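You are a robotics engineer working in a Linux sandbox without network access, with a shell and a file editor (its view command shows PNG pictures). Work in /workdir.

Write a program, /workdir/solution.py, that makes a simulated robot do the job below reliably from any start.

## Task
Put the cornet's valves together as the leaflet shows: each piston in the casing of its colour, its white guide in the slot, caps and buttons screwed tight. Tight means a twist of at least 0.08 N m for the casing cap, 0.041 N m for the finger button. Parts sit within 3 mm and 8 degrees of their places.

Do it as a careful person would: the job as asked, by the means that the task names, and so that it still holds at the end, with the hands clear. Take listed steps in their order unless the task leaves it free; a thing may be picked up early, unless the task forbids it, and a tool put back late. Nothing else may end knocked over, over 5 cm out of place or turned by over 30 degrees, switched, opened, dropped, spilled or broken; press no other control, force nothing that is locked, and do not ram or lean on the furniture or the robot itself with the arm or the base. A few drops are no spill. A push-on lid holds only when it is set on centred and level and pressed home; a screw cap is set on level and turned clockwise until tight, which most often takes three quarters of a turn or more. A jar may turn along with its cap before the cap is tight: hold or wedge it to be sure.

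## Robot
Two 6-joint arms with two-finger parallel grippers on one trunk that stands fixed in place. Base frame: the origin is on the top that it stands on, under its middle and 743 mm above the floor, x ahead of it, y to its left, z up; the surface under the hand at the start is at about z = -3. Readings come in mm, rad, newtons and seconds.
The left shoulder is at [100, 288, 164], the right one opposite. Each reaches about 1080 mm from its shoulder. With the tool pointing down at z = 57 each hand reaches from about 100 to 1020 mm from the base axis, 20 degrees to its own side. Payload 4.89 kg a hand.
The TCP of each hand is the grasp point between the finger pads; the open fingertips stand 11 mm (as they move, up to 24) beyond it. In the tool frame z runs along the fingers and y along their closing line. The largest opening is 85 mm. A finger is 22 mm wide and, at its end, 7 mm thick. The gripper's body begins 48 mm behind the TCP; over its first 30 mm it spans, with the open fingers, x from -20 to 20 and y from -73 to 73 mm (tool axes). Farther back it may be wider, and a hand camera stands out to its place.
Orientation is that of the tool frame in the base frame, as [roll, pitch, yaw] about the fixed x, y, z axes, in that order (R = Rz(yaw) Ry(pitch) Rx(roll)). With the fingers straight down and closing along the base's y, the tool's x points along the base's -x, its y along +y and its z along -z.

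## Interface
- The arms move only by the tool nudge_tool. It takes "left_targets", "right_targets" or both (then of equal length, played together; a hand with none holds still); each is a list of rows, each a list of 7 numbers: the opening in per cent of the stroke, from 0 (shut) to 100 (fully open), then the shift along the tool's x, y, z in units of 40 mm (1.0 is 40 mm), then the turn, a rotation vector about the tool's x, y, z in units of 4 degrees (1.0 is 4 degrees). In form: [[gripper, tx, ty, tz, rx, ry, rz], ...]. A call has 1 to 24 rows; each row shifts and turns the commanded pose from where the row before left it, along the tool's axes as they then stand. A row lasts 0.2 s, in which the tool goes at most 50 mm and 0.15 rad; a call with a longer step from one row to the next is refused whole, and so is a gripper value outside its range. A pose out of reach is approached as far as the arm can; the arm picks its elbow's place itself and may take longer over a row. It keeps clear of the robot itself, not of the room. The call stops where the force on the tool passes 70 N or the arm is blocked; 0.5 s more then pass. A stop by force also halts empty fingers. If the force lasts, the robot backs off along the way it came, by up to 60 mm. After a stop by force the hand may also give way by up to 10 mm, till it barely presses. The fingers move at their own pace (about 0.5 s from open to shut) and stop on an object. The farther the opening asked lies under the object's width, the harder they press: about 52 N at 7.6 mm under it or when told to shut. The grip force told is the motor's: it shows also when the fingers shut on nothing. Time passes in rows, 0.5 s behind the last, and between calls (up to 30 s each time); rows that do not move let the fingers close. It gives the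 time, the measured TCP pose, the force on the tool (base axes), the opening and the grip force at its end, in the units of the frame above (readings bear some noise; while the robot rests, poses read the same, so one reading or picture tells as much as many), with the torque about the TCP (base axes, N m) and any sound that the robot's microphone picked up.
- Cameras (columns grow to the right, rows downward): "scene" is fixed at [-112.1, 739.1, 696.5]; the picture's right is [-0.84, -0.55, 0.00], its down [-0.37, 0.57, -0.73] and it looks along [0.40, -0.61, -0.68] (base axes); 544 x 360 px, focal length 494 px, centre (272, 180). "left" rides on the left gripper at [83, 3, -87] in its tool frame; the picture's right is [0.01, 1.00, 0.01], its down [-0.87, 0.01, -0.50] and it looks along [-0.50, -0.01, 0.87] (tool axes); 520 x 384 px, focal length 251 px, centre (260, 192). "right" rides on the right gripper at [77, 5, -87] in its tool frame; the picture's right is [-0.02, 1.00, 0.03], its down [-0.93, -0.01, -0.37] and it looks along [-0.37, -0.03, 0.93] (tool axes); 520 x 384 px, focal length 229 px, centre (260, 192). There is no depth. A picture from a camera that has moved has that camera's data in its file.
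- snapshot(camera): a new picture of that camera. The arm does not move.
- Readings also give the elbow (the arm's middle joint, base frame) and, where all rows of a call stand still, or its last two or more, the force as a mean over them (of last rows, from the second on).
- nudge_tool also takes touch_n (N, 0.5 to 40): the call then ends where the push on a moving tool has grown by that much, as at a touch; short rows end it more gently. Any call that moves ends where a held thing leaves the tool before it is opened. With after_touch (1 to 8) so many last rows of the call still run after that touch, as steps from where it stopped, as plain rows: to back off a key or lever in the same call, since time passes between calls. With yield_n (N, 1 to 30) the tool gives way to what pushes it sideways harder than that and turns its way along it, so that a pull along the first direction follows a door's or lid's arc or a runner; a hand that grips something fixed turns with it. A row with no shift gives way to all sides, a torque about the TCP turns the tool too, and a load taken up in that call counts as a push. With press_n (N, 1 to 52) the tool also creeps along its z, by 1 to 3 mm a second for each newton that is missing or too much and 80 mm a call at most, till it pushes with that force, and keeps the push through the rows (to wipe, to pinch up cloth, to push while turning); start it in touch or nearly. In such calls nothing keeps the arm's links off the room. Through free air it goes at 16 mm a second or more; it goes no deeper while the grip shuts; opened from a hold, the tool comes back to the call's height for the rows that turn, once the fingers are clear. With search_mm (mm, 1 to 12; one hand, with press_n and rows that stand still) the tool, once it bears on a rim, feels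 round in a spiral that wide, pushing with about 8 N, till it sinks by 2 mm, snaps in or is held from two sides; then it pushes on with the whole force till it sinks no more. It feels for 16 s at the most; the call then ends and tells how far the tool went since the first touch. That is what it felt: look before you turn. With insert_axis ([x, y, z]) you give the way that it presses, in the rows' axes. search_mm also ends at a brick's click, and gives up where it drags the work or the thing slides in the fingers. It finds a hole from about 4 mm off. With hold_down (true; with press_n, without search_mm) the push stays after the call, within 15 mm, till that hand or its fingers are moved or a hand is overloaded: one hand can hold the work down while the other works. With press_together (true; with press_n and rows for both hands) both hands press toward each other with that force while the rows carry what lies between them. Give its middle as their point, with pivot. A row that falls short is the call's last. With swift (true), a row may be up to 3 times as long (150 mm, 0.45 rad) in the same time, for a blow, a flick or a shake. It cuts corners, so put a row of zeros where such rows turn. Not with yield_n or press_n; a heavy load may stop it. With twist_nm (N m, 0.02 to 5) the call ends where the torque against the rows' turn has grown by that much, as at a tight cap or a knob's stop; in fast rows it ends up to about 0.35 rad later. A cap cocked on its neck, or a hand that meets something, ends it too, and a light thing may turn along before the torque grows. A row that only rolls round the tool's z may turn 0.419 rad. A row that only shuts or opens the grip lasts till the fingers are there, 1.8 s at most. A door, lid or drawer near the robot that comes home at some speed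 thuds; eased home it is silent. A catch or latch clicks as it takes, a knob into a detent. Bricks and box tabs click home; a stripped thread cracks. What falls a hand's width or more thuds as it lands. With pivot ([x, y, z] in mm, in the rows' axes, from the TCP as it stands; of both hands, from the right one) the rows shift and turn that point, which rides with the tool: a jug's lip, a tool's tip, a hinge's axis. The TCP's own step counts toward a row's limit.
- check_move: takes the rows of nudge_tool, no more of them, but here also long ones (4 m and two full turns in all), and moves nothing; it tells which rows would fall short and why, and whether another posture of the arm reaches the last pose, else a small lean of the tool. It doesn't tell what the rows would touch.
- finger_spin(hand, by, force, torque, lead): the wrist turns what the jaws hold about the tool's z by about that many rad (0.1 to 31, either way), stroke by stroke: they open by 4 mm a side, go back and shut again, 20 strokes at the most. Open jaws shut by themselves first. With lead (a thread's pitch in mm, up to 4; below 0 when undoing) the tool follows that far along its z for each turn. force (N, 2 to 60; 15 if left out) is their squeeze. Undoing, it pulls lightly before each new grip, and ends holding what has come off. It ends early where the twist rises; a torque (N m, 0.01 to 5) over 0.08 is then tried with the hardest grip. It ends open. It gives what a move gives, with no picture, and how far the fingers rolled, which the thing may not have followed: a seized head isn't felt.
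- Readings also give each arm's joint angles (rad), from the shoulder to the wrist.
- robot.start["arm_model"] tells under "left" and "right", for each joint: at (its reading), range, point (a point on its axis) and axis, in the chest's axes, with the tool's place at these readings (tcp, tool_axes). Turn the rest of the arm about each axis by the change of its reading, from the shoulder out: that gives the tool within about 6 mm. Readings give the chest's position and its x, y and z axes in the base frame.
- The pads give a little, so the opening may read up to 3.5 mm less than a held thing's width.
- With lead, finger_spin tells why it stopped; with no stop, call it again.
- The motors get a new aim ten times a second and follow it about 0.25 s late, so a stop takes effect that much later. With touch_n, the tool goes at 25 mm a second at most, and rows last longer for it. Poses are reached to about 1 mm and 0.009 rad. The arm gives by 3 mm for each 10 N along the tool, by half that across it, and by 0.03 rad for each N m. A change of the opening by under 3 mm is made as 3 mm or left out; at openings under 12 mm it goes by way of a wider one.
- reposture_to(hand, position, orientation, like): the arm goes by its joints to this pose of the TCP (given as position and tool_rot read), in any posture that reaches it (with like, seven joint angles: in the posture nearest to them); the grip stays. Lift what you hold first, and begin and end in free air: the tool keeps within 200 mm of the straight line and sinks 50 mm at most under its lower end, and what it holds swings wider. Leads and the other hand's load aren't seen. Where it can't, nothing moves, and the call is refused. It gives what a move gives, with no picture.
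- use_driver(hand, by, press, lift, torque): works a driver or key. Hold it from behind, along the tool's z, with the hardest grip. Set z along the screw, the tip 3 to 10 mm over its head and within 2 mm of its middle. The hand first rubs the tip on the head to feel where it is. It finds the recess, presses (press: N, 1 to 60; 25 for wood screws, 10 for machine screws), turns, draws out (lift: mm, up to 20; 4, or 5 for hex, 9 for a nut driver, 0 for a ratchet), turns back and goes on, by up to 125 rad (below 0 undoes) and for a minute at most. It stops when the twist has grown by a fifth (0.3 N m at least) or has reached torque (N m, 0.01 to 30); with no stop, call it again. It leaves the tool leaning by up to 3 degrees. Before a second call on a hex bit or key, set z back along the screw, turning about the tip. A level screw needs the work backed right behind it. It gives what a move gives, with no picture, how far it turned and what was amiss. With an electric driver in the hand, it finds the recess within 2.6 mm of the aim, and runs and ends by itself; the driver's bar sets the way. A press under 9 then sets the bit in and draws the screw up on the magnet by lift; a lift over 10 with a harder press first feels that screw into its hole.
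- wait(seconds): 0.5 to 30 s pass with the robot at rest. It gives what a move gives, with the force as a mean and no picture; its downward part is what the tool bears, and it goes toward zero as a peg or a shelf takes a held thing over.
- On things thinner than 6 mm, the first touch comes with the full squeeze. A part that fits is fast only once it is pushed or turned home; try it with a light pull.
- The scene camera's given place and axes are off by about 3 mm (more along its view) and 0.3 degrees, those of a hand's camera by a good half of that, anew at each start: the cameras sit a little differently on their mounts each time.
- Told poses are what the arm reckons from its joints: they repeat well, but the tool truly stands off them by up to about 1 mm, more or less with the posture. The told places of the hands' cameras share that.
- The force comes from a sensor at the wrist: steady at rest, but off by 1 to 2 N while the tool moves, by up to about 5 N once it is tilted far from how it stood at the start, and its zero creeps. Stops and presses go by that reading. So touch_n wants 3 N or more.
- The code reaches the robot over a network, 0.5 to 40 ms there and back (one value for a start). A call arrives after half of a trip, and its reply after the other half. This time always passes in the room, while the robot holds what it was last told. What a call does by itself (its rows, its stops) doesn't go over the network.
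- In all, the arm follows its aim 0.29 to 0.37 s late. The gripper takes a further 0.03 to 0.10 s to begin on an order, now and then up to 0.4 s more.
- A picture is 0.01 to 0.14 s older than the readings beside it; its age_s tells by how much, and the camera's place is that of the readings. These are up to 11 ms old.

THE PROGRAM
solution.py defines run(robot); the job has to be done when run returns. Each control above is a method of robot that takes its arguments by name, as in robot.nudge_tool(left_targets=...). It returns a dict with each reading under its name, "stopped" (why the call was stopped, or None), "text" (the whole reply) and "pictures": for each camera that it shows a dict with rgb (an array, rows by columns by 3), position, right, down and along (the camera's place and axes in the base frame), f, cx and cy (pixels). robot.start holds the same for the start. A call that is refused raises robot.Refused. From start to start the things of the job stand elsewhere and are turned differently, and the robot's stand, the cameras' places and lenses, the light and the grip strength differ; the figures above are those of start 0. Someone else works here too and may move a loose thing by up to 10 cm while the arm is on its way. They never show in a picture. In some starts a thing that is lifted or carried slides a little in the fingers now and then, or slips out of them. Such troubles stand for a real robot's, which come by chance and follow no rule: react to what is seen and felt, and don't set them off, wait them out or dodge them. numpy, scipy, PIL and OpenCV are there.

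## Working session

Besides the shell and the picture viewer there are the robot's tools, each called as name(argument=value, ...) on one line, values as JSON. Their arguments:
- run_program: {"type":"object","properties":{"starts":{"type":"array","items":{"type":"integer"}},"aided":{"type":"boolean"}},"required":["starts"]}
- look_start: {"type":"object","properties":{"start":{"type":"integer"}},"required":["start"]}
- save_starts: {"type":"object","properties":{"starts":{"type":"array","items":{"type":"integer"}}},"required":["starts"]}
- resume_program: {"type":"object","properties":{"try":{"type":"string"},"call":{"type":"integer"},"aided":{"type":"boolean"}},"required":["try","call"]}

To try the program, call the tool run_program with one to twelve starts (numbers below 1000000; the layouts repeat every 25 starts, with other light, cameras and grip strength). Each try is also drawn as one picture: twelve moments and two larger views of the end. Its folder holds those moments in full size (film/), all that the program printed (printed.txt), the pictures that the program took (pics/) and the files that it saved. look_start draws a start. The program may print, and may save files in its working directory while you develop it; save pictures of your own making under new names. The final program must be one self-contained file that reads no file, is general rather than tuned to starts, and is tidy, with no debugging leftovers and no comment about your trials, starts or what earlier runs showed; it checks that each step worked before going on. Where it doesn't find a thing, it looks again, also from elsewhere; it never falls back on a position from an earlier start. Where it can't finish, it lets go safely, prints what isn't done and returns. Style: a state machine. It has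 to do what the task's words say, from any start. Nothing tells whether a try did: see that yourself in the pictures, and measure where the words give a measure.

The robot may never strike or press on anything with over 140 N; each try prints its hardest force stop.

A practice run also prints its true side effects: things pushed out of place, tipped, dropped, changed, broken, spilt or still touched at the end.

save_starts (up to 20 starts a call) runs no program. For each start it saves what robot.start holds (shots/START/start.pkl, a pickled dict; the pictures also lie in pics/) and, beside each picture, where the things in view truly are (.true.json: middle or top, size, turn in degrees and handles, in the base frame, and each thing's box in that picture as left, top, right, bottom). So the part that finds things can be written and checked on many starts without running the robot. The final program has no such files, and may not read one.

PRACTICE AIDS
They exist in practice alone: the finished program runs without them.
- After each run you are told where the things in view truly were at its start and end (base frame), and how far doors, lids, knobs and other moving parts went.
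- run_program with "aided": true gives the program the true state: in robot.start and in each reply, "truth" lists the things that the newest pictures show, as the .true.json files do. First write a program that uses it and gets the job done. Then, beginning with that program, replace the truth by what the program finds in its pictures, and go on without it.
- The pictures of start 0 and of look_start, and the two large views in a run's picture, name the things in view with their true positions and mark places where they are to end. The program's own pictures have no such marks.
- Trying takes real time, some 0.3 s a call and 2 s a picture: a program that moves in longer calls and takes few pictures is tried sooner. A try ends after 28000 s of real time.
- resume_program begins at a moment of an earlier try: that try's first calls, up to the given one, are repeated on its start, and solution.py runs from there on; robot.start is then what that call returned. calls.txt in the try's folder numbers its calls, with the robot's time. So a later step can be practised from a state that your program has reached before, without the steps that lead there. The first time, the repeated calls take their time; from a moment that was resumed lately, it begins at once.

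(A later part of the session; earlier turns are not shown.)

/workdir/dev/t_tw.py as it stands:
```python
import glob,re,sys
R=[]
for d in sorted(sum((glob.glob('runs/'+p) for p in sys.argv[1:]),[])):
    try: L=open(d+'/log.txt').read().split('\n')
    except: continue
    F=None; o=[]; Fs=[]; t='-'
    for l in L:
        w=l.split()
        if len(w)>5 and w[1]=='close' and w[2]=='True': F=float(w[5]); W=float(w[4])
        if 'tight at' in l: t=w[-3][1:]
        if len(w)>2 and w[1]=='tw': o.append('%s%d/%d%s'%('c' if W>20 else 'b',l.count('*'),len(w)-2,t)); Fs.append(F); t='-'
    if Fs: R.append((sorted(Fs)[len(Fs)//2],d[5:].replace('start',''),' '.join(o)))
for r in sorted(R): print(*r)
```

```bash
cd /workdir && tail -32 runs/047_start72/log.txt | cut -c1-220; tail -32 runs/047_start72/raw.txt | cut -c1-200; python3 dev/t_tw.py '03[2-9]*' '04[0-6]*'
```

```text
883   sinks True to 22.30 at 21.8* [0. 0.] 0.00 [-0.7  1.   1. ]
887   on stem True
887 TIGHTEN left t1674 cpu106 mem491
887   range 45
923 !! The blue valve's button is tight at 0.13 N m.
923   tw 0/0 20/1 0/0 0/0 10/1 10/1 0/0 -10*/0
923 RELEASE left t1760 cpu106 mem491
925 CHECK left t1763 cpu107 mem491
929    proud -2.11 True [0.6 0.6 1.5] 0.00
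930 CHOOSE button green button[  97.7 -202.     6.1] T16 s29
930 EXAMINE right t1771 cpu107 mem491
949   views right 4 [  97.7 -202.     6.1] | true finger button [ 2.3 -0.  -1.1] T0 Y-154.0
949   rec button[  99.3 -201.8    5.4] T1 s36 | true finger button [ 0.7 -0.2 -0.4] T0 Y-154.0
949 PICK right t1804 cpu113 mem491
957   close True 17.20 17.12 19.1 [-0.6  1.   1.3]
958 CARRY left t1831 cpu113 mem491
960 INSERT left t1834 cpu113 mem491
962   sinks True to 22.30 at 24.1* [0. 0.] 0.00 [-0.1  0.6  1.3]
966   on stem True
966 TIGHTEN left t1843 cpu113 mem491
966   range 38
970 !! The green valve's button is tight at 0.25 N m.
970   tw 10*/1
970 RELEASE left t1848 cpu113 mem491
972 CHECK left t1852 cpu113 mem491
976    proud -0.91 True [-0.6 -0.5  1.3] 0.00
977 CHOOSE button red button[  99.3 -201.8    5.4] T0 s36
977 FINISH left t1861 cpu113 mem491
977 RECOVER left t1861 cpu113 mem491
977 RECOVER left t1861 cpu113 mem491
977 RECOVER left t1861 cpu114 mem491
981 !! The valves are put together.
932 {'left_targets': 19} [116.1, 263.2, 673.0] [-3.138, 0.007, 2.847] [-0.1, 0.4, 0.1] [-0.05, -0.02, -0.01] 0.0 None
934 {'right_targets': 22} [93.4, -201.3, 79.2] [3.138, 0.353, 2.885] [0.2, -0.3, 0.1] [0.02, 0.0, 0.0] 85.2 None
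938 {'right_targets': 23} [92.1, -191.8, 111.4] [3.14, 0.0, -1.049] [0.4, 0.1, -0.1] [-0.04, 0.04, 0.0] 85.2 None
942 {'right_targets': 24} [105.8, -165.3, 146.9] [-2.91, 0.16, 2.338] [0.0, -0.1, 0.1] [-0.05, -0.04, -0.01] 85.2 None
943 {'right_targets': 8} [110.7, -152.7, 147.2] [-3.14, 0.349, 1.314] [-0.3, 0.3, 0.5] [-0.09, -0.08, 0.0] 85.2 None
947 {'right_targets': 16} [67.9, -201.9, 73.1] [3.14, 0.695, -3.136] [0.3, -1.2, -0.2] [0.1, -0.05, 0.12] 85.2 None
951 {'right_targets': 21} [52.5, -251.8, 675.0] [3.139, 0.002, -2.437] [0.0, 0.1, -0.6] [-0.04, 0.0, -0.03] 85.2 None
952 {'left_targets': 3} [116.6, 263.0, 673.1] [-3.138, 0.003, 2.845] [0.1, 0.4, 0.3] [-0.04, 0.02, -0.02] 30.8 None
954 {'left_targets': 24} [162.8, -187.9, 186.5] [3.14, 0.0, 2.41] [-0.2, 1.3, 0.5] [-0.18, -0.02, 0.0] 30.8 None
955 {'left_targets': 4} [95.5, -198.7, 76.2] [3.138, -0.002, 2.358] [-0.5, 1.0, 1.0] [-0.14, -0.06, 0.0] 30.8 None
956 {'left_targets': 16, 'touch_n': 4.0} [95.6, -198.8, 29.2] [3.14, -0.002, 2.358] [-0.6, 1.0, 1.0] [-0.14, -0.08, 0.01] 30.8 None
957 {'left_targets': 3} [95.6, -198.8, 29.2] [3.14, -0.002, 2.356] [-0.6, 1.0, 1.3] [-0.14, -0.07, 0.01] 17.2 None
958 {'left_targets': 8} [96.2, -198.4, 75.6] [3.14, 0.0, 2.356] [-1.0, 0.8, -0.2] [-0.12, -0.14, -0.02] 17.2 None
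960 {'left_targets': 10} [194.0, -24.8, 213.8] [-3.14, 0.003, 1.513] [-0.6, 0.9, 0.0] [-0.13, -0.1, 0.0] 17.2 None
961 {'left_targets': 5, 'touch_n': 10.0} [193.3, -25.4, 193.3] [3.141, 0.003, 1.515] [-0.4, 0.9, 1.3] [-0.11, -0.06, 0.02] 17.2 None
962 {'left_targets': 9, 'touch_n': 3.0} [193.1, -25.4, 188.7] [3.141, 0.003, 1.515] [-0.7, 1.5, 1.3] [-0.14, -0.09, 0.01] 17.2 stopped in row 8 (left hand): the force on the tool changed 
963 {'left_targets': 6, 'touch_n': 3.0} [194.1, -25.5, 188.9] [-3.14, -0.005, 1.524] [-0.6, 0.9, 1.3] [-0.13, -0.07, 0.01] 17.2 stopped in row 4 (left hand): the force on the tool changed 
964 {'left_targets': 1} [193.1, -25.7, 188.9] [3.14, 0.003, 1.513] [1.2, 2.1, 1.2] [-0.13, -0.1, 0.01] 17.2 None
965 {'left_targets': 6, 'touch_n': 3.0} [191.9, -25.7, 189.4] [3.136, 0.003, 1.513] [-0.1, 1.2, 1.4] [-0.15, -0.1, 0.0] 17.2 stopped in row 6 (left hand): the force on the tool changed 
966 {'left_targets': 1} [193.0, -25.3, 187.8] [-3.137, 0.005, 1.513] [-0.4, 0.9, 0.5] [-0.13, -0.06, 0.0] 17.2 None
967 {'left_targets': 7, 'twist_nm': 0.05} [194.7, -26.8, 187.5] [3.14, 0.0, 0.945] [-0.7, 0.4, 0.7] [-0.15, -0.07, 0.01] 16.8 stopped in row 7 (left hand): the torque grew by the amount 
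968 {'left_targets': 3} [195.0, -26.9, 187.5] [3.14, 0.002, 0.92] [-2.6, -0.1, 0.7] [-0.21, 0.01, 0.04] 16.8 None
969 {'left_targets': 3} [194.9, -26.9, 187.4] [-3.137, 0.002, 0.896] [-3.4, -3.5, 0.2] [-0.24, -0.02, 0.1] 16.8 None
970 {'left_targets': 3} [194.6, -27.1, 187.5] [3.14, 0.002, 0.875] [-4.2, -4.5, -2.1] [-0.25, -0.04, 0.25] 16.8 None
971 {'left_targets': 3} [194.4, -27.9, 187.8] [3.14, 0.005, 0.871] [-2.2, -1.1, 0.6] [-0.15, -0.03, 0.04] 22.8 None
972 {'left_targets': 4} [195.8, -26.0, 215.8] [3.14, 0.003, 0.871] [-0.5, 0.6, 0.4] [-0.09, -0.07, -0.01] 22.8 None
973 {'left_targets': 3} [195.8, -26.2, 215.7] [-3.136, -0.004, 0.871] [-0.9, 1.2, 0.1] [-0.17, -0.12, -0.01] 0.0 None
975 {'left_targets': 5} [188.6, -31.1, 217.0] [3.14, 0.0, 1.518] [-0.4, 0.8, 0.5] [-0.1, -0.04, 0.0] 0.0 None
976 {'left_targets': 21, 'touch_n': 10.0} [189.4, -30.7, 194.0] [3.14, 0.0, 1.515] [-1.0, 0.3, 1.8] [-0.1, -0.23, 0.01] 0.0 stopped in row 21 (left hand): the force on the tool changed
977 {'left_targets': 2} [189.1, -30.6, 219.1] [3.14, 0.0, 1.517] [-0.7, 0.6, -0.6] [-0.09, -0.1, -0.01] 0.0 None
979 {'left_targets': 18} [117.7, 262.4, 674.3] [-3.138, 0.001, 2.841] [-0.8, 0.3, 0.4] [-0.04, -0.12, 0.0] 0.0 None
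981 {'right_targets': 4} [118.4, -261.5, 675.1] [3.14, 0.002, -2.838] [0.0, 0.0, -0.2] [-0.03, -0.01, -0.02] 85.2 None
16.9 043_96 c1/11.31 c1/1.33 c1/17.30 b1/8.13 b1/8.13 b1/10.12
17.4 039_36 c1/10.23 c1/10.21 c2/14.21 b1/8.12 b1/8.15 b1/9.13
18.0 035_43 c1/11.20 c1/11.20 c2/17.22 b1/8.13 b1/8.12 b1/9.12
18.2 038_36 c1/10.23 c1/10.25 c1/13.23
18.6 038_46 c1/11.29 c1/11.22 c1/28.19 b2/9.12 b3/9.18 b2/10.14
18.8 035_34 c1/14.19 c1/14.24 c1/22.26 b1/10.19 b1/10.13
19.0 032_27 c0/23- c0/23- c0/26- c0/23-
19.0 035_30 c1/10.26 c1/10.25 c1/15.20 b1/8.13 b1/8.12 b2/10.15
19.2 046_81 c3/18.21 c1/15.20 c2/26.22 b2/11.14 b1/11.13 b1/14.13
19.3 034_27 c1/14.20
19.5 039_44 c1/12.22 c1/12.19 c1/17.22 b1/10.13 b1/10.12 b1/11.13
19.6 042_61 c1/10.31 c1/10.26 c1/14.29 b1/8.18 b1/8.19 b1/9.19
19.8 046_72 c5/14.19 c1/10.21 c41/56-
20.9 041_26 c1/12.30 c1/12.23 c1/18.34 b1/10.16 b1/10.18 b1/11.13
21.0 038_40 c1/12.20 c1/12.23 c1/18.24 b1/8.14 b1/8.18 b1/10.20
21.6 041_47 c1/11.24 c1/11.23 c1/16.20 b1/8.15 b1/8.12 b1/10.13
22.1 039_47 c1/11.22 c1/11.25 c2/17.27 b1/8.13 b1/8.12 b1/12.13
22.2 035_35 c1/13.21 c1/13.19
22.3 038_49 c1/13.19 c1/14.22 c1/20.22 b1/10.12 b2/10.14
23.5 035_62 c1/13.22 c1/13.22 c1/20.19 b1/10.15 b1/10.17 b1/12.12
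23.5 042_54 c1/14.37 c1/14.20 c2/21.22 b1/10.14 b1/10.19 b1/12.13
23.9 041_87 c1/12.25 c1/13.19 c1/20.24 b1/10.15 b1/10.15 b2/12.12
24.0 042_55 c1/10.30 c1/10.19 c1/14.21 b1/8.12 b2/10.12 b1/9.12
25.3 043_73 c1/12.30 c1/12.30 c1/17.28 b1/9.20 b1/9.18 b1/10.20
25.6 043_70 c1/14.19 c1/14.19 c2/22.20 b1/9.14 b1/9.12 b2/12.14
26.1 046_76 c1/12.22 c1/12.41 c1/17.40 b1/10.20 b1/10.22 b1/11.21
26.7 039_49 c1/13.27 c1/14.19 c1/20.31 b1/10.12 b3/10.12 b1/12.12
27.3 035_32 c2/15.37 c1/15.29 c1/21.36 b1/10.15 b1/10.15 b1/12.22
28.0 046_78 c1/11.24 c1/10.28 c1/15.25 b1/8.14 b1/8.15 b1/9.13
28.2 043_69 c1/12.19 c1/12.31 c1/16.33 b2/10.16 b1/10.14 b2/11.17
28.3 041_56 c2/16.23 c1/15.22 c2/24.21 b1/11.12 b2/11.13 b1/13.13
28.8 039_71 c1/11.21 c1/11.27 c1/17.25 b2/9.15 b1/9.20 b1/10.17
29.2 035_33 c1/16.20 c1/17.23 c1/25.22 b1/10.19 b1/10.20 b1/13.15
29.3 042_64 c1/13.24 c1/14.23 c1/21.21 b1/9.12 b1/9.16 b1/12.14
29.6 046_67 c1/13.24 c1/13.19 c1/18.23 b1/10.14 b1/11.14 b2/12.12
30.1 043_66 c1/11.22 c2/11.22 c1/15.20 b1/8.13 b1/8.18 b1/9.12
30.6 042_57 c1/15.21 c1/15.20 c1/23.19 b2/10.13 b1/10.12 b1/13.14
30.7 038_42 c1/13.23 c1/14.19 c1/20.26 b1/10.17 b1/10.14 b1/12.15
30.8 035_52 c1/15.29 c1/15.23 c1/22.38 b1/11.20 b1/11.15 b1/13.13
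31.1 046_63 c1/16.21 c1/13.27 c1/20.32 b1/10.14 b1/10.23 b1/12.15
31.6 038_41 c1/12.24 c1/10.27 c1/17.20 b1/8.16 b1/8.12 b1/10.19
33.4 032_39 c1/14.25 c1/13.20 c1/20.20 b1/9.14 b1/9.21 b1/12.12
33.6 038_25 c1/13.31 c1/13.23 c1/18.26 b1/10.14 b1/10.17 b1/12.14
34.0 039_25 c1/13.25 c1/13.26 c1/18.23 b1/10.18 b1/10.13
34.1 039_48 c1/12.49 c1/12.27 c1/1.39 b1/9.21 b1/9.12 b3/11.20
34.5 042_25 c1/13.29 c1/13.31 c1/18.24 b1/10.18 b1/10.15 b1/12.16
35.1 046_75 c1/14.53 c1/12.44 c1/18.55 b1/10.27 b1/10.22 b1/11.18
35.1 046_77 c1/15.25 c1/15.40 c1/24.50 b1/11.15 b1/11.12 b1/13.16
35.2 042_58 c1/15.35 c1/15.22 c1/24.43 b1/10.13 b1/11.23 b1/1- b1/13.13
35.3 042_51 c1/13.26 c1/13.34 c1/18.23 b1/10.20 b1/10.18 b1/11.13
36.2 035_31 c1/15.23 c1/15.19 c1/23.20 b1/11.14 b1/11.20
36.9 032_45 c1/15.28 c1/15.37 c2/23.37 b1/9.17 b1/9.27 b1/12.20
36.9 041_38 c1/14.30 c2/14.20 c1/20.21 b1/10.17 b1/10.18 b2/12.16
37.2 039_38 c2/14.20 c1/13.29 c1/20.22 b1/10.18 b1/10.17 b1/12.20
37.9 041_59 c1/14.34 c1/14.54 c1/21.27 b1/10.20 b1/10.20 b1/12.17
38.5 043_68 c1/11.23 c1/11.24 c2/17.25 b1/8.13 b1/8.19 b1/9.13
40.6 041_60 c1/13.33 c1/13.46 c1/18.27 b1/10.15 b1/10.25 b1/12.18
43.0 046_65 c1/12.23 c1/12.44 c1/19.22 b1/8.13 b1/8.17 b1/10.16
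44.3 045_65 c1/12.26 c1/12.23
46.6 039_53 c1/10.27 c1/10.43 c1/14.57 b1/8.21 b1/8.20
46.7 042_53 c1/10.43 c1/10.27 c1/15.61 b1/8.24 b1/8.25 b1/9.12
46.7 043_74 c1/13.42 c1/14.56 c1/20.42 b1/10.12 b1/10.22 b1/11.17
48.0 032_29 c1/14.30 c1/14.60 c2/22.36 b1/10.21 b1/10.21 b1/12.37
```

```bash
cd /workdir && for r in 043_start96 039_start48; do n=$(grep -n "tw [-0-9]*\*/[-0-9]*$" runs/$r/log.txt | head -1 | cut -d: -f1); c=$(sed -n ${n}p runs/$r/log.txt | cut -d' ' -f1); sed -n $((n-14)),$((n+4))p runs/$r/log.txt | cut -c1-200; awk -v a=$((c-12)) -v b=$((c+8)) '$1+0>=a && $1+0<=b' runs/$r/raw.txt | cut -c1-190; echo; done
```

```text
519    proud -0.44 True [0.5 0.6 1.5] 13.60
520 CHOOSE cap blue cap[ 126.5 -288.2   -1.8] T1 s69
520 EXAMINE left t956 cpu90 mem461
545   views left 4 [ 126.5 -288.2   -1.8] | true casing cap [-0.5  0.2 -0.2] T0 Y97.0
545   rec cap[ 126.1 -288.4   -1.8] T3 s56 | true casing cap [-0.1  0.4 -0.2] T0 Y97.0
545 PICK left t1008 cpu101 mem461
550   close True 25.20 25.38 16.5 [-0.6 -0.1  0.6]
551 CARRY left t1029 cpu101 mem461
553 INSERT left t1032 cpu101 mem461
555   sinks True to 13.90 at 11.9 [0. 0.] 0.00 [-0.3 -0.2  0.6]
557   sinks True to -5.00 at -3.9* [0. 0.] 0.00 [ 0.  -0.6  0.2]
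557 TIGHTEN left t1041 cpu101 mem461
557   range 33
559 !! The blue valve's cap is tight at 0.33 N m.
559   tw 20*/1
559 RELEASE left t1044 cpu101 mem461
561 CHECK left t1047 cpu101 mem461
565    proud 0.27 True [0.5 0.1 0.4] 12.80
566 CHOOSE cap green cap[330.4  34.7  -1.5] T0 s54
548 {'left_targets': 19} [125.5, -286.7, 65.8] [-3.141, 0.002, 1.834] [-0.9, 0.2, 1.0] [-0.04, -0.13, 0.02] 40.0 None
549 {'left_targets': 15, 'touch_n': 4.0} [125.7, -286.6, 20.3] [3.14, 0.0, 1.833] [-0.4, -0.2, 0.6] [0.02, -0.04, 0.03] 40.0 None
550 {'left_targets': 3} [125.7, -286.6, 20.3] [-3.141, 0.0, 1.833] [-0.6, -0.1, 0.6] [0.01, -0.07, 0.02] 25.2 None
551 {'left_targets': 8} [125.5, -286.4, 64.9] [3.14, 0.002, 1.833] [-0.3, 0.1, 0.2] [-0.01, -0.04, -0.02] 25.2 None
553 {'left_targets': 11} [234.4, -41.8, 205.6] [-3.14, 0.003, 1.604] [0.0, 0.0, -0.2] [-0.01, -0.01, 0.01] 25.2 None
554 {'left_targets': 5, 'touch_n': 10.0} [234.4, -42.2, 184.4] [-3.14, 0.003, 1.604] [-0.5, -0.5, 1.1] [0.08, -0.08, 0.02] 25.2 None
555 {'left_targets': 17, 'touch_n': 3.0} [234.3, -42.2, 167.2] [-3.14, -0.007, 1.595] [-0.3, -0.2, 0.4] [0.01, -0.04, 0.02] 25.2 None
556 {'left_targets': 2, 'touch_n': 9.4} [234.2, -42.2, 157.8] [-3.14, 0.002, 1.595] [-0.4, 0.1, 0.2] [-0.02, -0.06, 0.03] 25.2 None
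557 {'left_targets': 10, 'touch_n': 3.6} [235.0, -41.9, 151.3] [-3.141, 0.0, 1.604] [0.0, -0.6, 0.0] [0.13, -0.07, 0.01] 25.2 stopped in row 9 (left hand): the force on the tool changed 
558 {'left_targets': 6, 'twist_nm': 0.1} [235.8, -42.5, 151.1] [3.141, -0.003, 1.042] [0.3, 0.2, 0.7] [-0.06, 0.0, 0.02] 25.2 stopped in row 6 (left hand): the torque grew by the amount 
559 {'left_targets': 3} [235.6, -42.6, 151.1] [3.141, -0.004, 1.028] [2.4, -0.5, 0.4] [-0.07, -0.03, 0.34] 24.8 None
560 {'left_targets': 3} [235.4, -42.7, 150.9] [-3.142, -0.003, 1.02] [-1.9, -0.2, 0.4] [0.0, -0.05, 0.02] 31.6 None
561 {'left_targets': 6} [235.2, -42.1, 193.6] [-3.142, -0.003, 1.02] [-0.3, -0.3, 0.4] [0.05, -0.04, -0.01] 31.6 None
562 {'left_targets': 3} [235.2, -42.1, 193.5] [-3.142, -0.003, 1.02] [-0.4, -0.2, 0.3] [0.04, -0.06, -0.01] 12.8 None
564 {'left_targets': 14} [234.3, -43.4, 179.7] [-3.142, 0.005, 1.601] [-0.9, -0.4, 0.6] [0.05, -0.13, 0.01] 12.8 None
565 {'left_targets': 20, 'touch_n': 10.0} [234.4, -43.6, 158.4] [-3.142, -0.003, 1.599] [-0.4, -0.3, 1.0] [0.01, -0.05, 0.03] 12.8 stopped in row 18 (left hand): the force on the tool change
566 {'left_targets': 2} [234.3, -43.5, 183.2] [3.14, -0.003, 1.599] [-0.7, -0.3, -0.2] [0.04, -0.09, 0.0] 12.8 None

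596    proud -0.94 True [-0.5 -0.1  1. ] 13.50
597 CHOOSE cap green cap[ 156.4 -140.8   -2.2] T0 s55
597 EXAMINE right t1102 cpu101 mem435
617   views right 4 [ 156.4 -140.8   -2.2] | true casing cap [-0.4 -1.2 -0.8] T0 Y-143.0
617   rec cap[ 155.4 -141.2   -3.4] T0 s71 | true casing cap [ 0.6 -0.8  0.4] T0 Y-143.0
617 PICK right t1138 cpu109 mem435
622   close True 24.30 24.76 33.8 [-0.1  0.9  0.1]
623 CARRY right t1160 cpu109 mem435
625 INSERT right t1163 cpu109 mem435
627   sinks True to 13.90 at 12.4 [0. 0.] 0.00 [-0.4  0.6  0.5]
629   sinks True to -5.00 at -3.2* [0. 0.] 0.00 [0.1 0.5 0.7]
629 TIGHTEN right t1172 cpu109 mem435
629   range 20
633 !! The green valve's cap is tight at 0.39 N m.
633   tw 30*/-0
633 RELEASE right t1177 cpu109 mem435
635 CHECK right t1181 cpu109 mem435
639    proud 0.26 True [-0.1  0.4  0.9] 13.20
640 CHOOSE button red button[358.2  32.    0.2] T1 s42
621 {'right_targets': 16, 'touch_n': 4.0} [149.0, -143.0, 18.1] [3.136, 0.002, -2.882] [-0.1, 1.0, 0.4] [-0.16, 0.0, 0.05] 39.2 None
622 {'right_targets': 3} [148.9, -143.1, 18.1] [3.136, 0.002, -2.882] [-0.1, 0.9, 0.1] [-0.15, 0.01, 0.03] 24.3 None
623 {'right_targets': 8} [148.8, -142.9, 64.1] [-3.138, -0.004, -2.882] [-0.1, 0.5, -0.6] [-0.09, 0.02, 0.02] 24.3 None
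625 {'right_targets': 12} [254.2, 53.4, 198.6] [3.14, 0.002, -1.649] [0.5, 0.3, -0.1] [-0.08, 0.08, 0.02] 24.3 None
626 {'right_targets': 5, 'touch_n': 10.0} [254.1, 53.3, 177.8] [-3.142, 0.002, -1.648] [-0.5, 1.0, 0.4] [-0.14, -0.03, 0.02] 24.3 None
627 {'right_targets': 16, 'touch_n': 3.51} [254.1, 53.5, 161.6] [-3.142, 0.002, -1.648] [0.1, 0.9, 0.4] [-0.13, 0.04, 0.04] 24.3 None
628 {'right_targets': 2, 'touch_n': 9.5} [254.0, 53.5, 151.8] [-3.142, 0.002, -1.648] [0.2, 1.1, 0.3] [-0.17, 0.05, 0.04] 24.3 None
629 {'right_targets': 9, 'touch_n': 3.6} [254.4, 53.3, 146.2] [3.14, 0.002, -1.648] [0.6, 0.8, 0.6] [-0.12, 0.05, 0.03] 24.3 stopped in row 8 (right hand): the force on the tool changed
630 {'right_targets': 4, 'twist_nm': 0.1} [253.7, 54.7, 146.0] [-3.138, 0.005, -1.822] [-0.4, 5.2, -0.1] [-0.06, -0.08, 0.03] 24.0 stopped in row 4 (right hand): the torque grew by the amoun
631 {'right_targets': 3} [253.6, 54.7, 146.0] [-3.138, 0.009, -1.841] [3.5, 10.0, -1.7] [-0.05, -0.18, 0.12] 24.0 None
632 {'right_targets': 3} [253.5, 54.8, 146.0] [-3.138, 0.005, -1.862] [4.8, 6.5, -1.0] [0.12, -0.08, 0.18] 24.0 None
633 {'right_targets': 3} [253.5, 54.8, 146.0] [-3.138, 0.005, -1.88] [5.2, 7.1, -1.6] [-0.04, -0.15, 0.42] 24.0 None
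634 {'right_targets': 3} [253.3, 54.8, 146.2] [-3.136, 0.003, -1.882] [0.2, 0.8, -0.1] [-0.14, 0.03, 0.04] 31.3 None
635 {'right_targets': 6} [251.9, 52.6, 188.4] [3.14, -0.002, -1.89] [0.3, 0.6, -0.5] [-0.09, 0.08, 0.02] 31.3 None
636 {'right_targets': 3} [252.3, 52.8, 188.3] [3.14, -0.002, -1.89] [0.1, 0.9, 0.0] [-0.13, 0.04, 0.03] 13.2 None
638 {'right_targets': 6} [254.5, 60.4, 174.8] [3.14, -0.004, -1.656] [0.1, 0.2, 0.2] [-0.05, 0.03, 0.05] 13.2 None
639 {'right_targets': 20, 'touch_n': 10.0} [254.5, 60.2, 153.1] [3.14, -0.002, -1.654] [0.0, 0.6, 1.1] [-0.08, 0.07, 0.03] 13.2 stopped in row 20 (right hand): the force on the tool change
640 {'right_targets': 2} [254.8, 60.4, 178.4] [3.14, -0.002, -1.654] [0.5, 0.3, -0.5] [-0.05, 0.1, 0.03] 13.2 None
```

```bash
cd /workdir && n=$(grep -n "cap has left" runs/047_start72/log.txt | head -1 | cut -d: -f1); c=$(sed -n ${n}p runs/047_start72/log.txt | cut -d' ' -f1); sed -n $((n-12)),$((n+24))p runs/047_start72/log.txt | cut -c1-200; awk -v a=$((c-6)) -v b=$((c+26)) '$1+0>=a && $1+0<=b' runs/047_start72/raw.txt | cut -c1-190; n=$(grep -n "no longer" runs/042_start58/log.txt | head -1 | cut -d: -f1); c=$(sed -n ${n}p runs/042_start58/log.txt | cut -d' ' -f1); sed -n $((n-12)),$((n+8))p runs/042_start58/log.txt | cut -c1-200; awk -v a=$((c-12)) -v b=$((c+2)) '$1+0>=a && $1+0<=b' runs/042_start58/raw.txt | cut -c1-190
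```

```text
614 CHOOSE cap green cap[500.  320.    4.4] T0 s63
614 EXAMINE left t1150 cpu86 mem491
634   views left 4 [500.  320.    4.4] | true casing cap [ 1.   0.  -1.4] T0 Y143.0
634   rec cap[500.4 320.    3.2] T0 s72 | true casing cap [ 0.6 -0.  -0.2] T0 Y143.0
634 PICK left t1187 cpu92 mem491
639   close True 25.20 25.38 18.9 [0.2 0.6 1.3]
640 CARRY left t1204 cpu92 mem491
642 INSERT left t1209 cpu92 mem491
644   sinks True to 13.90 at 12.3 [0. 0.] 0.00 [-1.1 -0.3  0.5]
647   sinks False to -5.00 at 0.9* [0. 0.] 0.00 [ 2.  -2.5 -0.3]
650   sinks False to -5.00 at 1.1* [0.  0.9] 0.00 [ 2.3 -3.5  0. ]
651 STOP stopped in row 1 (left hand): the held thing left the tool; the commanded pose is now the measured one
651 !! Setback: the cap has left the fingers.
651 RECOVER left t1223 cpu92 mem491
652 CHECK left t1224 cpu92 mem491
656    proud 0.40 True [-0.9  0.1  1.4] 13.20
657 PICK left t1233 cpu92 mem491
663   close True 24.80 25.38 19.7 [ 1.4 -2.3  1.2]
664 CARRY left t1244 cpu92 mem491
666 INSERT left t1245 cpu92 mem491
668   sinks True to 13.90 at 12.1 [0. 0.] 0.00 [0.7 0.1 0.8]
670   sinks True to -5.00 at -3.3* [0. 0.] 0.00 [ 2.3 -0.5  1.2]
670 TIGHTEN left t1254 cpu92 mem491
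670   range 22
757 !! The green valve's cap is tight at 0.24 N m.
757   tw 0/1 10/1 10/0 0/1 0/1 10/1 10/1 0/1 10/1 10/1 10/1 10/0 10/1 40/0 -60*/1 -80*/1
757 RELEASE left t1399 cpu93 mem491
759 CHECK left t1402 cpu93 mem491
764    proud -0.70 True [0.1 0.2 0.6] 12.80
765 CHOOSE button red button[ 360.  -279.1    5.2] T0 s48
765 EXAMINE right t1412 cpu93 mem491
787   views right 4 [ 360.  -279.1    5.2] | true finger button [ 1.  -0.9 -0.2] T0 Y-31.0
787   rec button[ 360.3 -279.7    5.6] T2 s37 | true finger button [ 0.7 -0.3 -0.6] T0 Y-31.0
787 PICK right t1456 cpu98 mem491
794   close True 17.20 17.12 19.7 [ 0.6 -0.1  0.4]
795 CARRY right t1478 cpu98 mem491
797 INSERT right t1482 cpu98 mem491
645 {'left_targets': 2, 'touch_n': 9.54} [192.7, -30.9, 163.9] [3.138, 0.0, 1.52] [0.1, -0.1, 0.7] [-0.08, -0.03, 0.01] 23.5 None
646 {'left_targets': 10, 'touch_n': 3.7} [192.8, -30.9, 161.5] [3.138, 0.0, 1.52] [0.7, 0.0, 1.1] [-0.04, 0.04, 0.01] 23.5 stopped in row 4 (left hand): the force on the tool changed 
647 {'left_targets': 1} [192.5, -30.2, 163.2] [-3.142, 0.012, 1.52] [3.1, -1.7, 0.1] [-0.15, -0.08, 0.01] 23.5 None
648 {'left_targets': 1, 'touch_n': 7.61} [192.7, -30.0, 163.3] [-3.14, 0.014, 1.519] [1.2, -3.1, 0.1] [-0.17, -0.11, 0.0] 23.5 None
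649 {'left_targets': 10, 'touch_n': 4.3} [192.8, -30.1, 161.7] [-3.138, 0.014, 1.519] [1.7, -3.8, 0.6] [-0.22, 0.02, 0.01] 23.5 stopped in row 5 (left hand): the force on the tool changed 
650 {'left_targets': 1} [192.7, -30.0, 164.3] [3.138, 0.0, 1.51] [3.4, -2.7, 0.4] [-0.16, -0.13, 0.0] 23.2 None
651 {'left_targets': 1, 'touch_n': 9.54} [196.1, -30.3, 165.1] [3.127, -0.003, 1.511] [-0.3, 0.8, 0.6] [-0.11, -0.05, 0.0] 21.2 stopped in row 1 (left hand): the held thing left the tool; 
652 {'left_targets': 5} [196.0, -30.9, 200.3] [3.127, -0.003, 1.511] [-0.4, 0.9, 0.1] [-0.11, -0.06, -0.02] 21.2 None
653 {'left_targets': 3} [196.0, -30.9, 200.2] [3.127, -0.003, 1.511] [-0.3, 1.2, 0.2] [-0.17, -0.04, -0.02] 13.2 None
655 {'left_targets': 1} [192.8, -30.1, 193.0] [-3.14, 0.0, 1.522] [0.6, 0.5, 0.7] [-0.06, 0.08, 0.01] 13.2 None
656 {'left_targets': 24, 'touch_n': 10.0} [192.9, -30.3, 164.0] [-3.14, 0.0, 1.522] [-0.3, 0.6, 2.1] [-0.13, -0.06, 0.0] 13.2 stopped in row 24 (left hand): the force on the tool changed
657 {'left_targets': 2} [192.5, -30.0, 188.9] [-3.14, 0.0, 1.522] [-0.4, 0.2, 0.1] [-0.03, -0.07, -0.01] 13.2 None
658 {'left_targets': 2} [192.8, -30.2, 203.1] [-3.14, 0.0, 1.522] [0.1, 1.2, -0.1] [-0.16, 0.01, -0.02] 13.2 None
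659 {'left_targets': 3} [192.8, -30.2, 203.0] [-3.14, 0.0, 1.522] [0.2, 0.7, 0.0] [-0.1, 0.03, -0.02] 39.2 None
661 {'left_targets': 1} [191.9, -30.6, 201.8] [-3.14, 0.0, 1.565] [-0.3, 0.8, 0.5] [-0.11, -0.04, -0.01] 39.2 None
662 {'left_targets': 15, 'touch_n': 4.0} [192.0, -30.6, 157.1] [-3.14, 0.0, 1.565] [0.1, 0.4, 0.9] [-0.05, 0.0, 0.01] 39.2 None
663 {'left_targets': 3} [192.7, -30.5, 157.0] [3.142, 0.002, 1.565] [1.4, -2.3, 1.2] [-0.1, -0.08, 0.0] 24.8 None
664 {'left_targets': 8} [192.2, -30.3, 201.5] [3.141, 0.0, 1.574] [-0.2, 0.5, -0.4] [-0.08, -0.04, -0.02] 24.8 None
666 {'left_targets': 1} [191.9, -30.1, 210.8] [-3.14, 0.0, 1.519] [-0.4, 0.8, 0.1] [-0.11, -0.07, -0.02] 24.8 None
667 {'left_targets': 5, 'touch_n': 10.0} [193.0, -30.2, 189.8] [-3.14, 0.0, 1.519] [-0.2, 0.4, 0.8] [-0.06, -0.04, 0.01] 24.8 None
668 {'left_targets': 17, 'touch_n': 3.3} [193.2, -30.6, 172.7] [-3.14, 0.0, 1.519] [0.3, 0.9, 0.9] [-0.14, 0.04, 0.01] 24.8 None
669 {'left_targets': 2, 'touch_n': 9.17} [192.4, -30.6, 163.5] [3.141, 0.0, 1.519] [0.3, 0.9, 1.1] [-0.13, 0.05, 0.01] 24.8 None
670 {'left_targets': 10, 'touch_n': 3.0} [192.9, -30.5, 157.2] [-3.141, 0.009, 1.518] [1.9, 0.3, 1.3] [-0.08, -0.04, 0.02] 24.8 stopped in row 8 (left hand): the force on the tool changed 
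671 {'left_targets': 4, 'twist_nm': 0.1} [192.8, -30.6, 157.1] [-3.142, 0.002, 1.138] [-0.1, 0.4, 1.3] [-0.05, -0.04, 0.0] 24.8 None
672 {'left_targets': 3} [192.8, -30.6, 157.1] [-3.142, 0.002, 1.138] [-0.2, 0.3, 1.1] [-0.05, -0.05, 0.01] 30.5 None
673 {'left_targets': 8} [192.3, -30.6, 156.0] [3.134, -0.002, 1.901] [-0.2, 0.7, 0.7] [-0.09, -0.03, 0.0] 30.5 None
674 {'left_targets': 3} [192.7, -30.5, 156.1] [3.133, 0.0, 1.901] [3.3, 1.2, 0.6] [-0.09, -0.1, 0.0] 25.5 None
675 {'left_targets': 8, 'twist_nm': 0.1} [192.8, -30.4, 156.0] [3.138, 0.0, 1.131] [3.5, 1.8, 1.1] [-0.08, -0.2, 0.01] 25.5 None
676 {'left_targets': 3} [192.8, -30.4, 156.0] [3.136, 0.0, 1.129] [-0.5, 0.8, 0.9] [-0.11, -0.07, 0.01] 30.5 None
677 {'left_targets': 8} [191.8, -30.4, 155.8] [3.14, 0.002, 1.904] [0.0, 0.8, 0.6] [-0.11, 0.0, 0.0] 30.5 None
1012   on stem False
1016   sinks False to 22.30 at 26.1* [-1.  -0.7] 0.00 [-0.5  1.   0.3]
1019   sinks False to 22.30 at 26.3* [ 0.2 -2.4] 0.00 [0.3 1.2 0. ]
1022   sinks False to 22.30 at 26.4* [ 1.4 -2. ] 0.00 [-0.1  1.   0.5]
1025   sinks False to 22.30 at 26.1* [ 2.2 -1. ] 0.00 [-0.2  0.6  0.6]
1028   sinks False to 22.30 at 26.4* [2.4 0.2] 0.00 [0.1 1.5 0.3]
1030   sinks True to 22.30 at 22.5* [2.  1.4] 0.00 [0.3 1.4 1.3]
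1034   on stem True
1034 TIGHTEN right t1938 cpu115 mem460
1034   range 35
1040   close False 11.50 15.90 0.0 [-0.2  1.9 -1.2]
1040   tw 0*/-1
1040 !! Setback: the button is no longer on the green valve.
1040 RECOVER right t1949 cpu116 mem460
1041 CHECK right t1950 cpu116 mem460
1046    proud -8.77 False [ 0.9 -0.1  1.4] 0.00
1047 !! Setback: the button is not in the green valve.
1047 RECOVER right t1961 cpu116 mem460
1047 CHOOSE button green button[192.3 261.   29.6] T24 s13
1047 SEARCH right t1961 cpu116 mem460
1069   views left 4 [209.    4.   11.7] 
1028 {'right_targets': 1} [228.0, -49.3, 172.2] [3.141, 0.004, -1.478] [0.1, 2.0, -1.1] [-0.26, 0.03, 0.02] 15.5 None
1029 {'right_targets': 1, 'touch_n': 11.37} [228.5, -48.6, 172.1] [3.141, 0.004, -1.478] [0.0, 2.0, -0.6] [-0.26, 0.0, 0.02] 15.5 None
1030 {'right_targets': 8, 'touch_n': 3.2} [228.7, -47.7, 166.6] [3.141, 0.004, -1.478] [0.3, 1.9, -0.1] [-0.14, 0.0, 0.05] 15.5 stopped in row 8 (right hand): the force on the tool changed
1031 {'right_targets': 6, 'touch_n': 3.0} [227.9, -48.0, 167.2] [3.14, 0.005, -1.478] [0.0, 3.1, -0.8] [-0.26, -0.01, 0.01] 15.5 stopped in row 4 (right hand): the force on the tool changed
1032 {'right_targets': 1} [228.1, -47.7, 166.7] [3.141, 0.005, -1.478] [0.6, 3.3, 0.4] [-0.25, -0.03, 0.02] 15.5 None
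1033 {'right_targets': 6, 'touch_n': 3.86} [230.0, -48.4, 166.3] [-3.135, 0.002, -1.478] [1.2, 2.1, -0.9] [-0.32, 0.1, 0.01] 15.5 stopped in row 5 (right hand): the force on the tool changed
1034 {'right_targets': 1} [228.7, -47.5, 166.5] [3.141, 0.005, -1.478] [1.2, 2.5, -0.7] [-0.27, 0.01, 0.0] 15.5 None
1035 {'right_targets': 6, 'twist_nm': 0.05} [225.9, -45.9, 166.9] [-3.137, 0.007, -2.051] [0.9, 2.4, -1.0] [-0.18, 0.01, 0.0] 15.5 stopped in row 6 (right hand): the torque grew by the amoun
1036 {'right_targets': 3} [225.9, -45.9, 166.9] [-3.138, 0.005, -2.075] [3.9, 4.5, 0.1] [-0.09, -0.03, 0.08] 15.5 None
1037 {'right_targets': 3} [226.1, -45.8, 167.1] [3.138, 0.007, -2.1] [4.8, 5.1, -1.3] [-0.08, -0.09, 0.09] 15.5 None
1038 {'right_targets': 3} [226.2, -45.5, 167.0] [3.138, 0.009, -2.098] [0.1, 2.2, -1.0] [-0.19, 0.02, 0.03] 21.6 None
1039 {'right_targets': 12} [225.9, -43.2, 166.9] [3.14, 0.002, -0.866] [0.3, 1.5, -1.3] [-0.19, 0.04, 0.0] 21.6 None
1040 {'right_targets': 3} [225.9, -43.1, 166.9] [3.14, 0.002, -0.862] [-0.2, 1.9, -1.2] [-0.26, -0.04, 0.01] 11.5 None
1041 {'right_targets': 4} [225.5, -43.5, 194.5] [3.14, 0.002, -0.862] [0.2, 1.6, -2.0] [-0.22, 0.03, -0.02] 11.2 None
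1042 {'right_targets': 3} [225.5, -43.5, 194.4] [3.14, 0.002, -0.862] [0.2, 1.4, -1.7] [-0.19, 0.04, -0.01] 0.0 None
```

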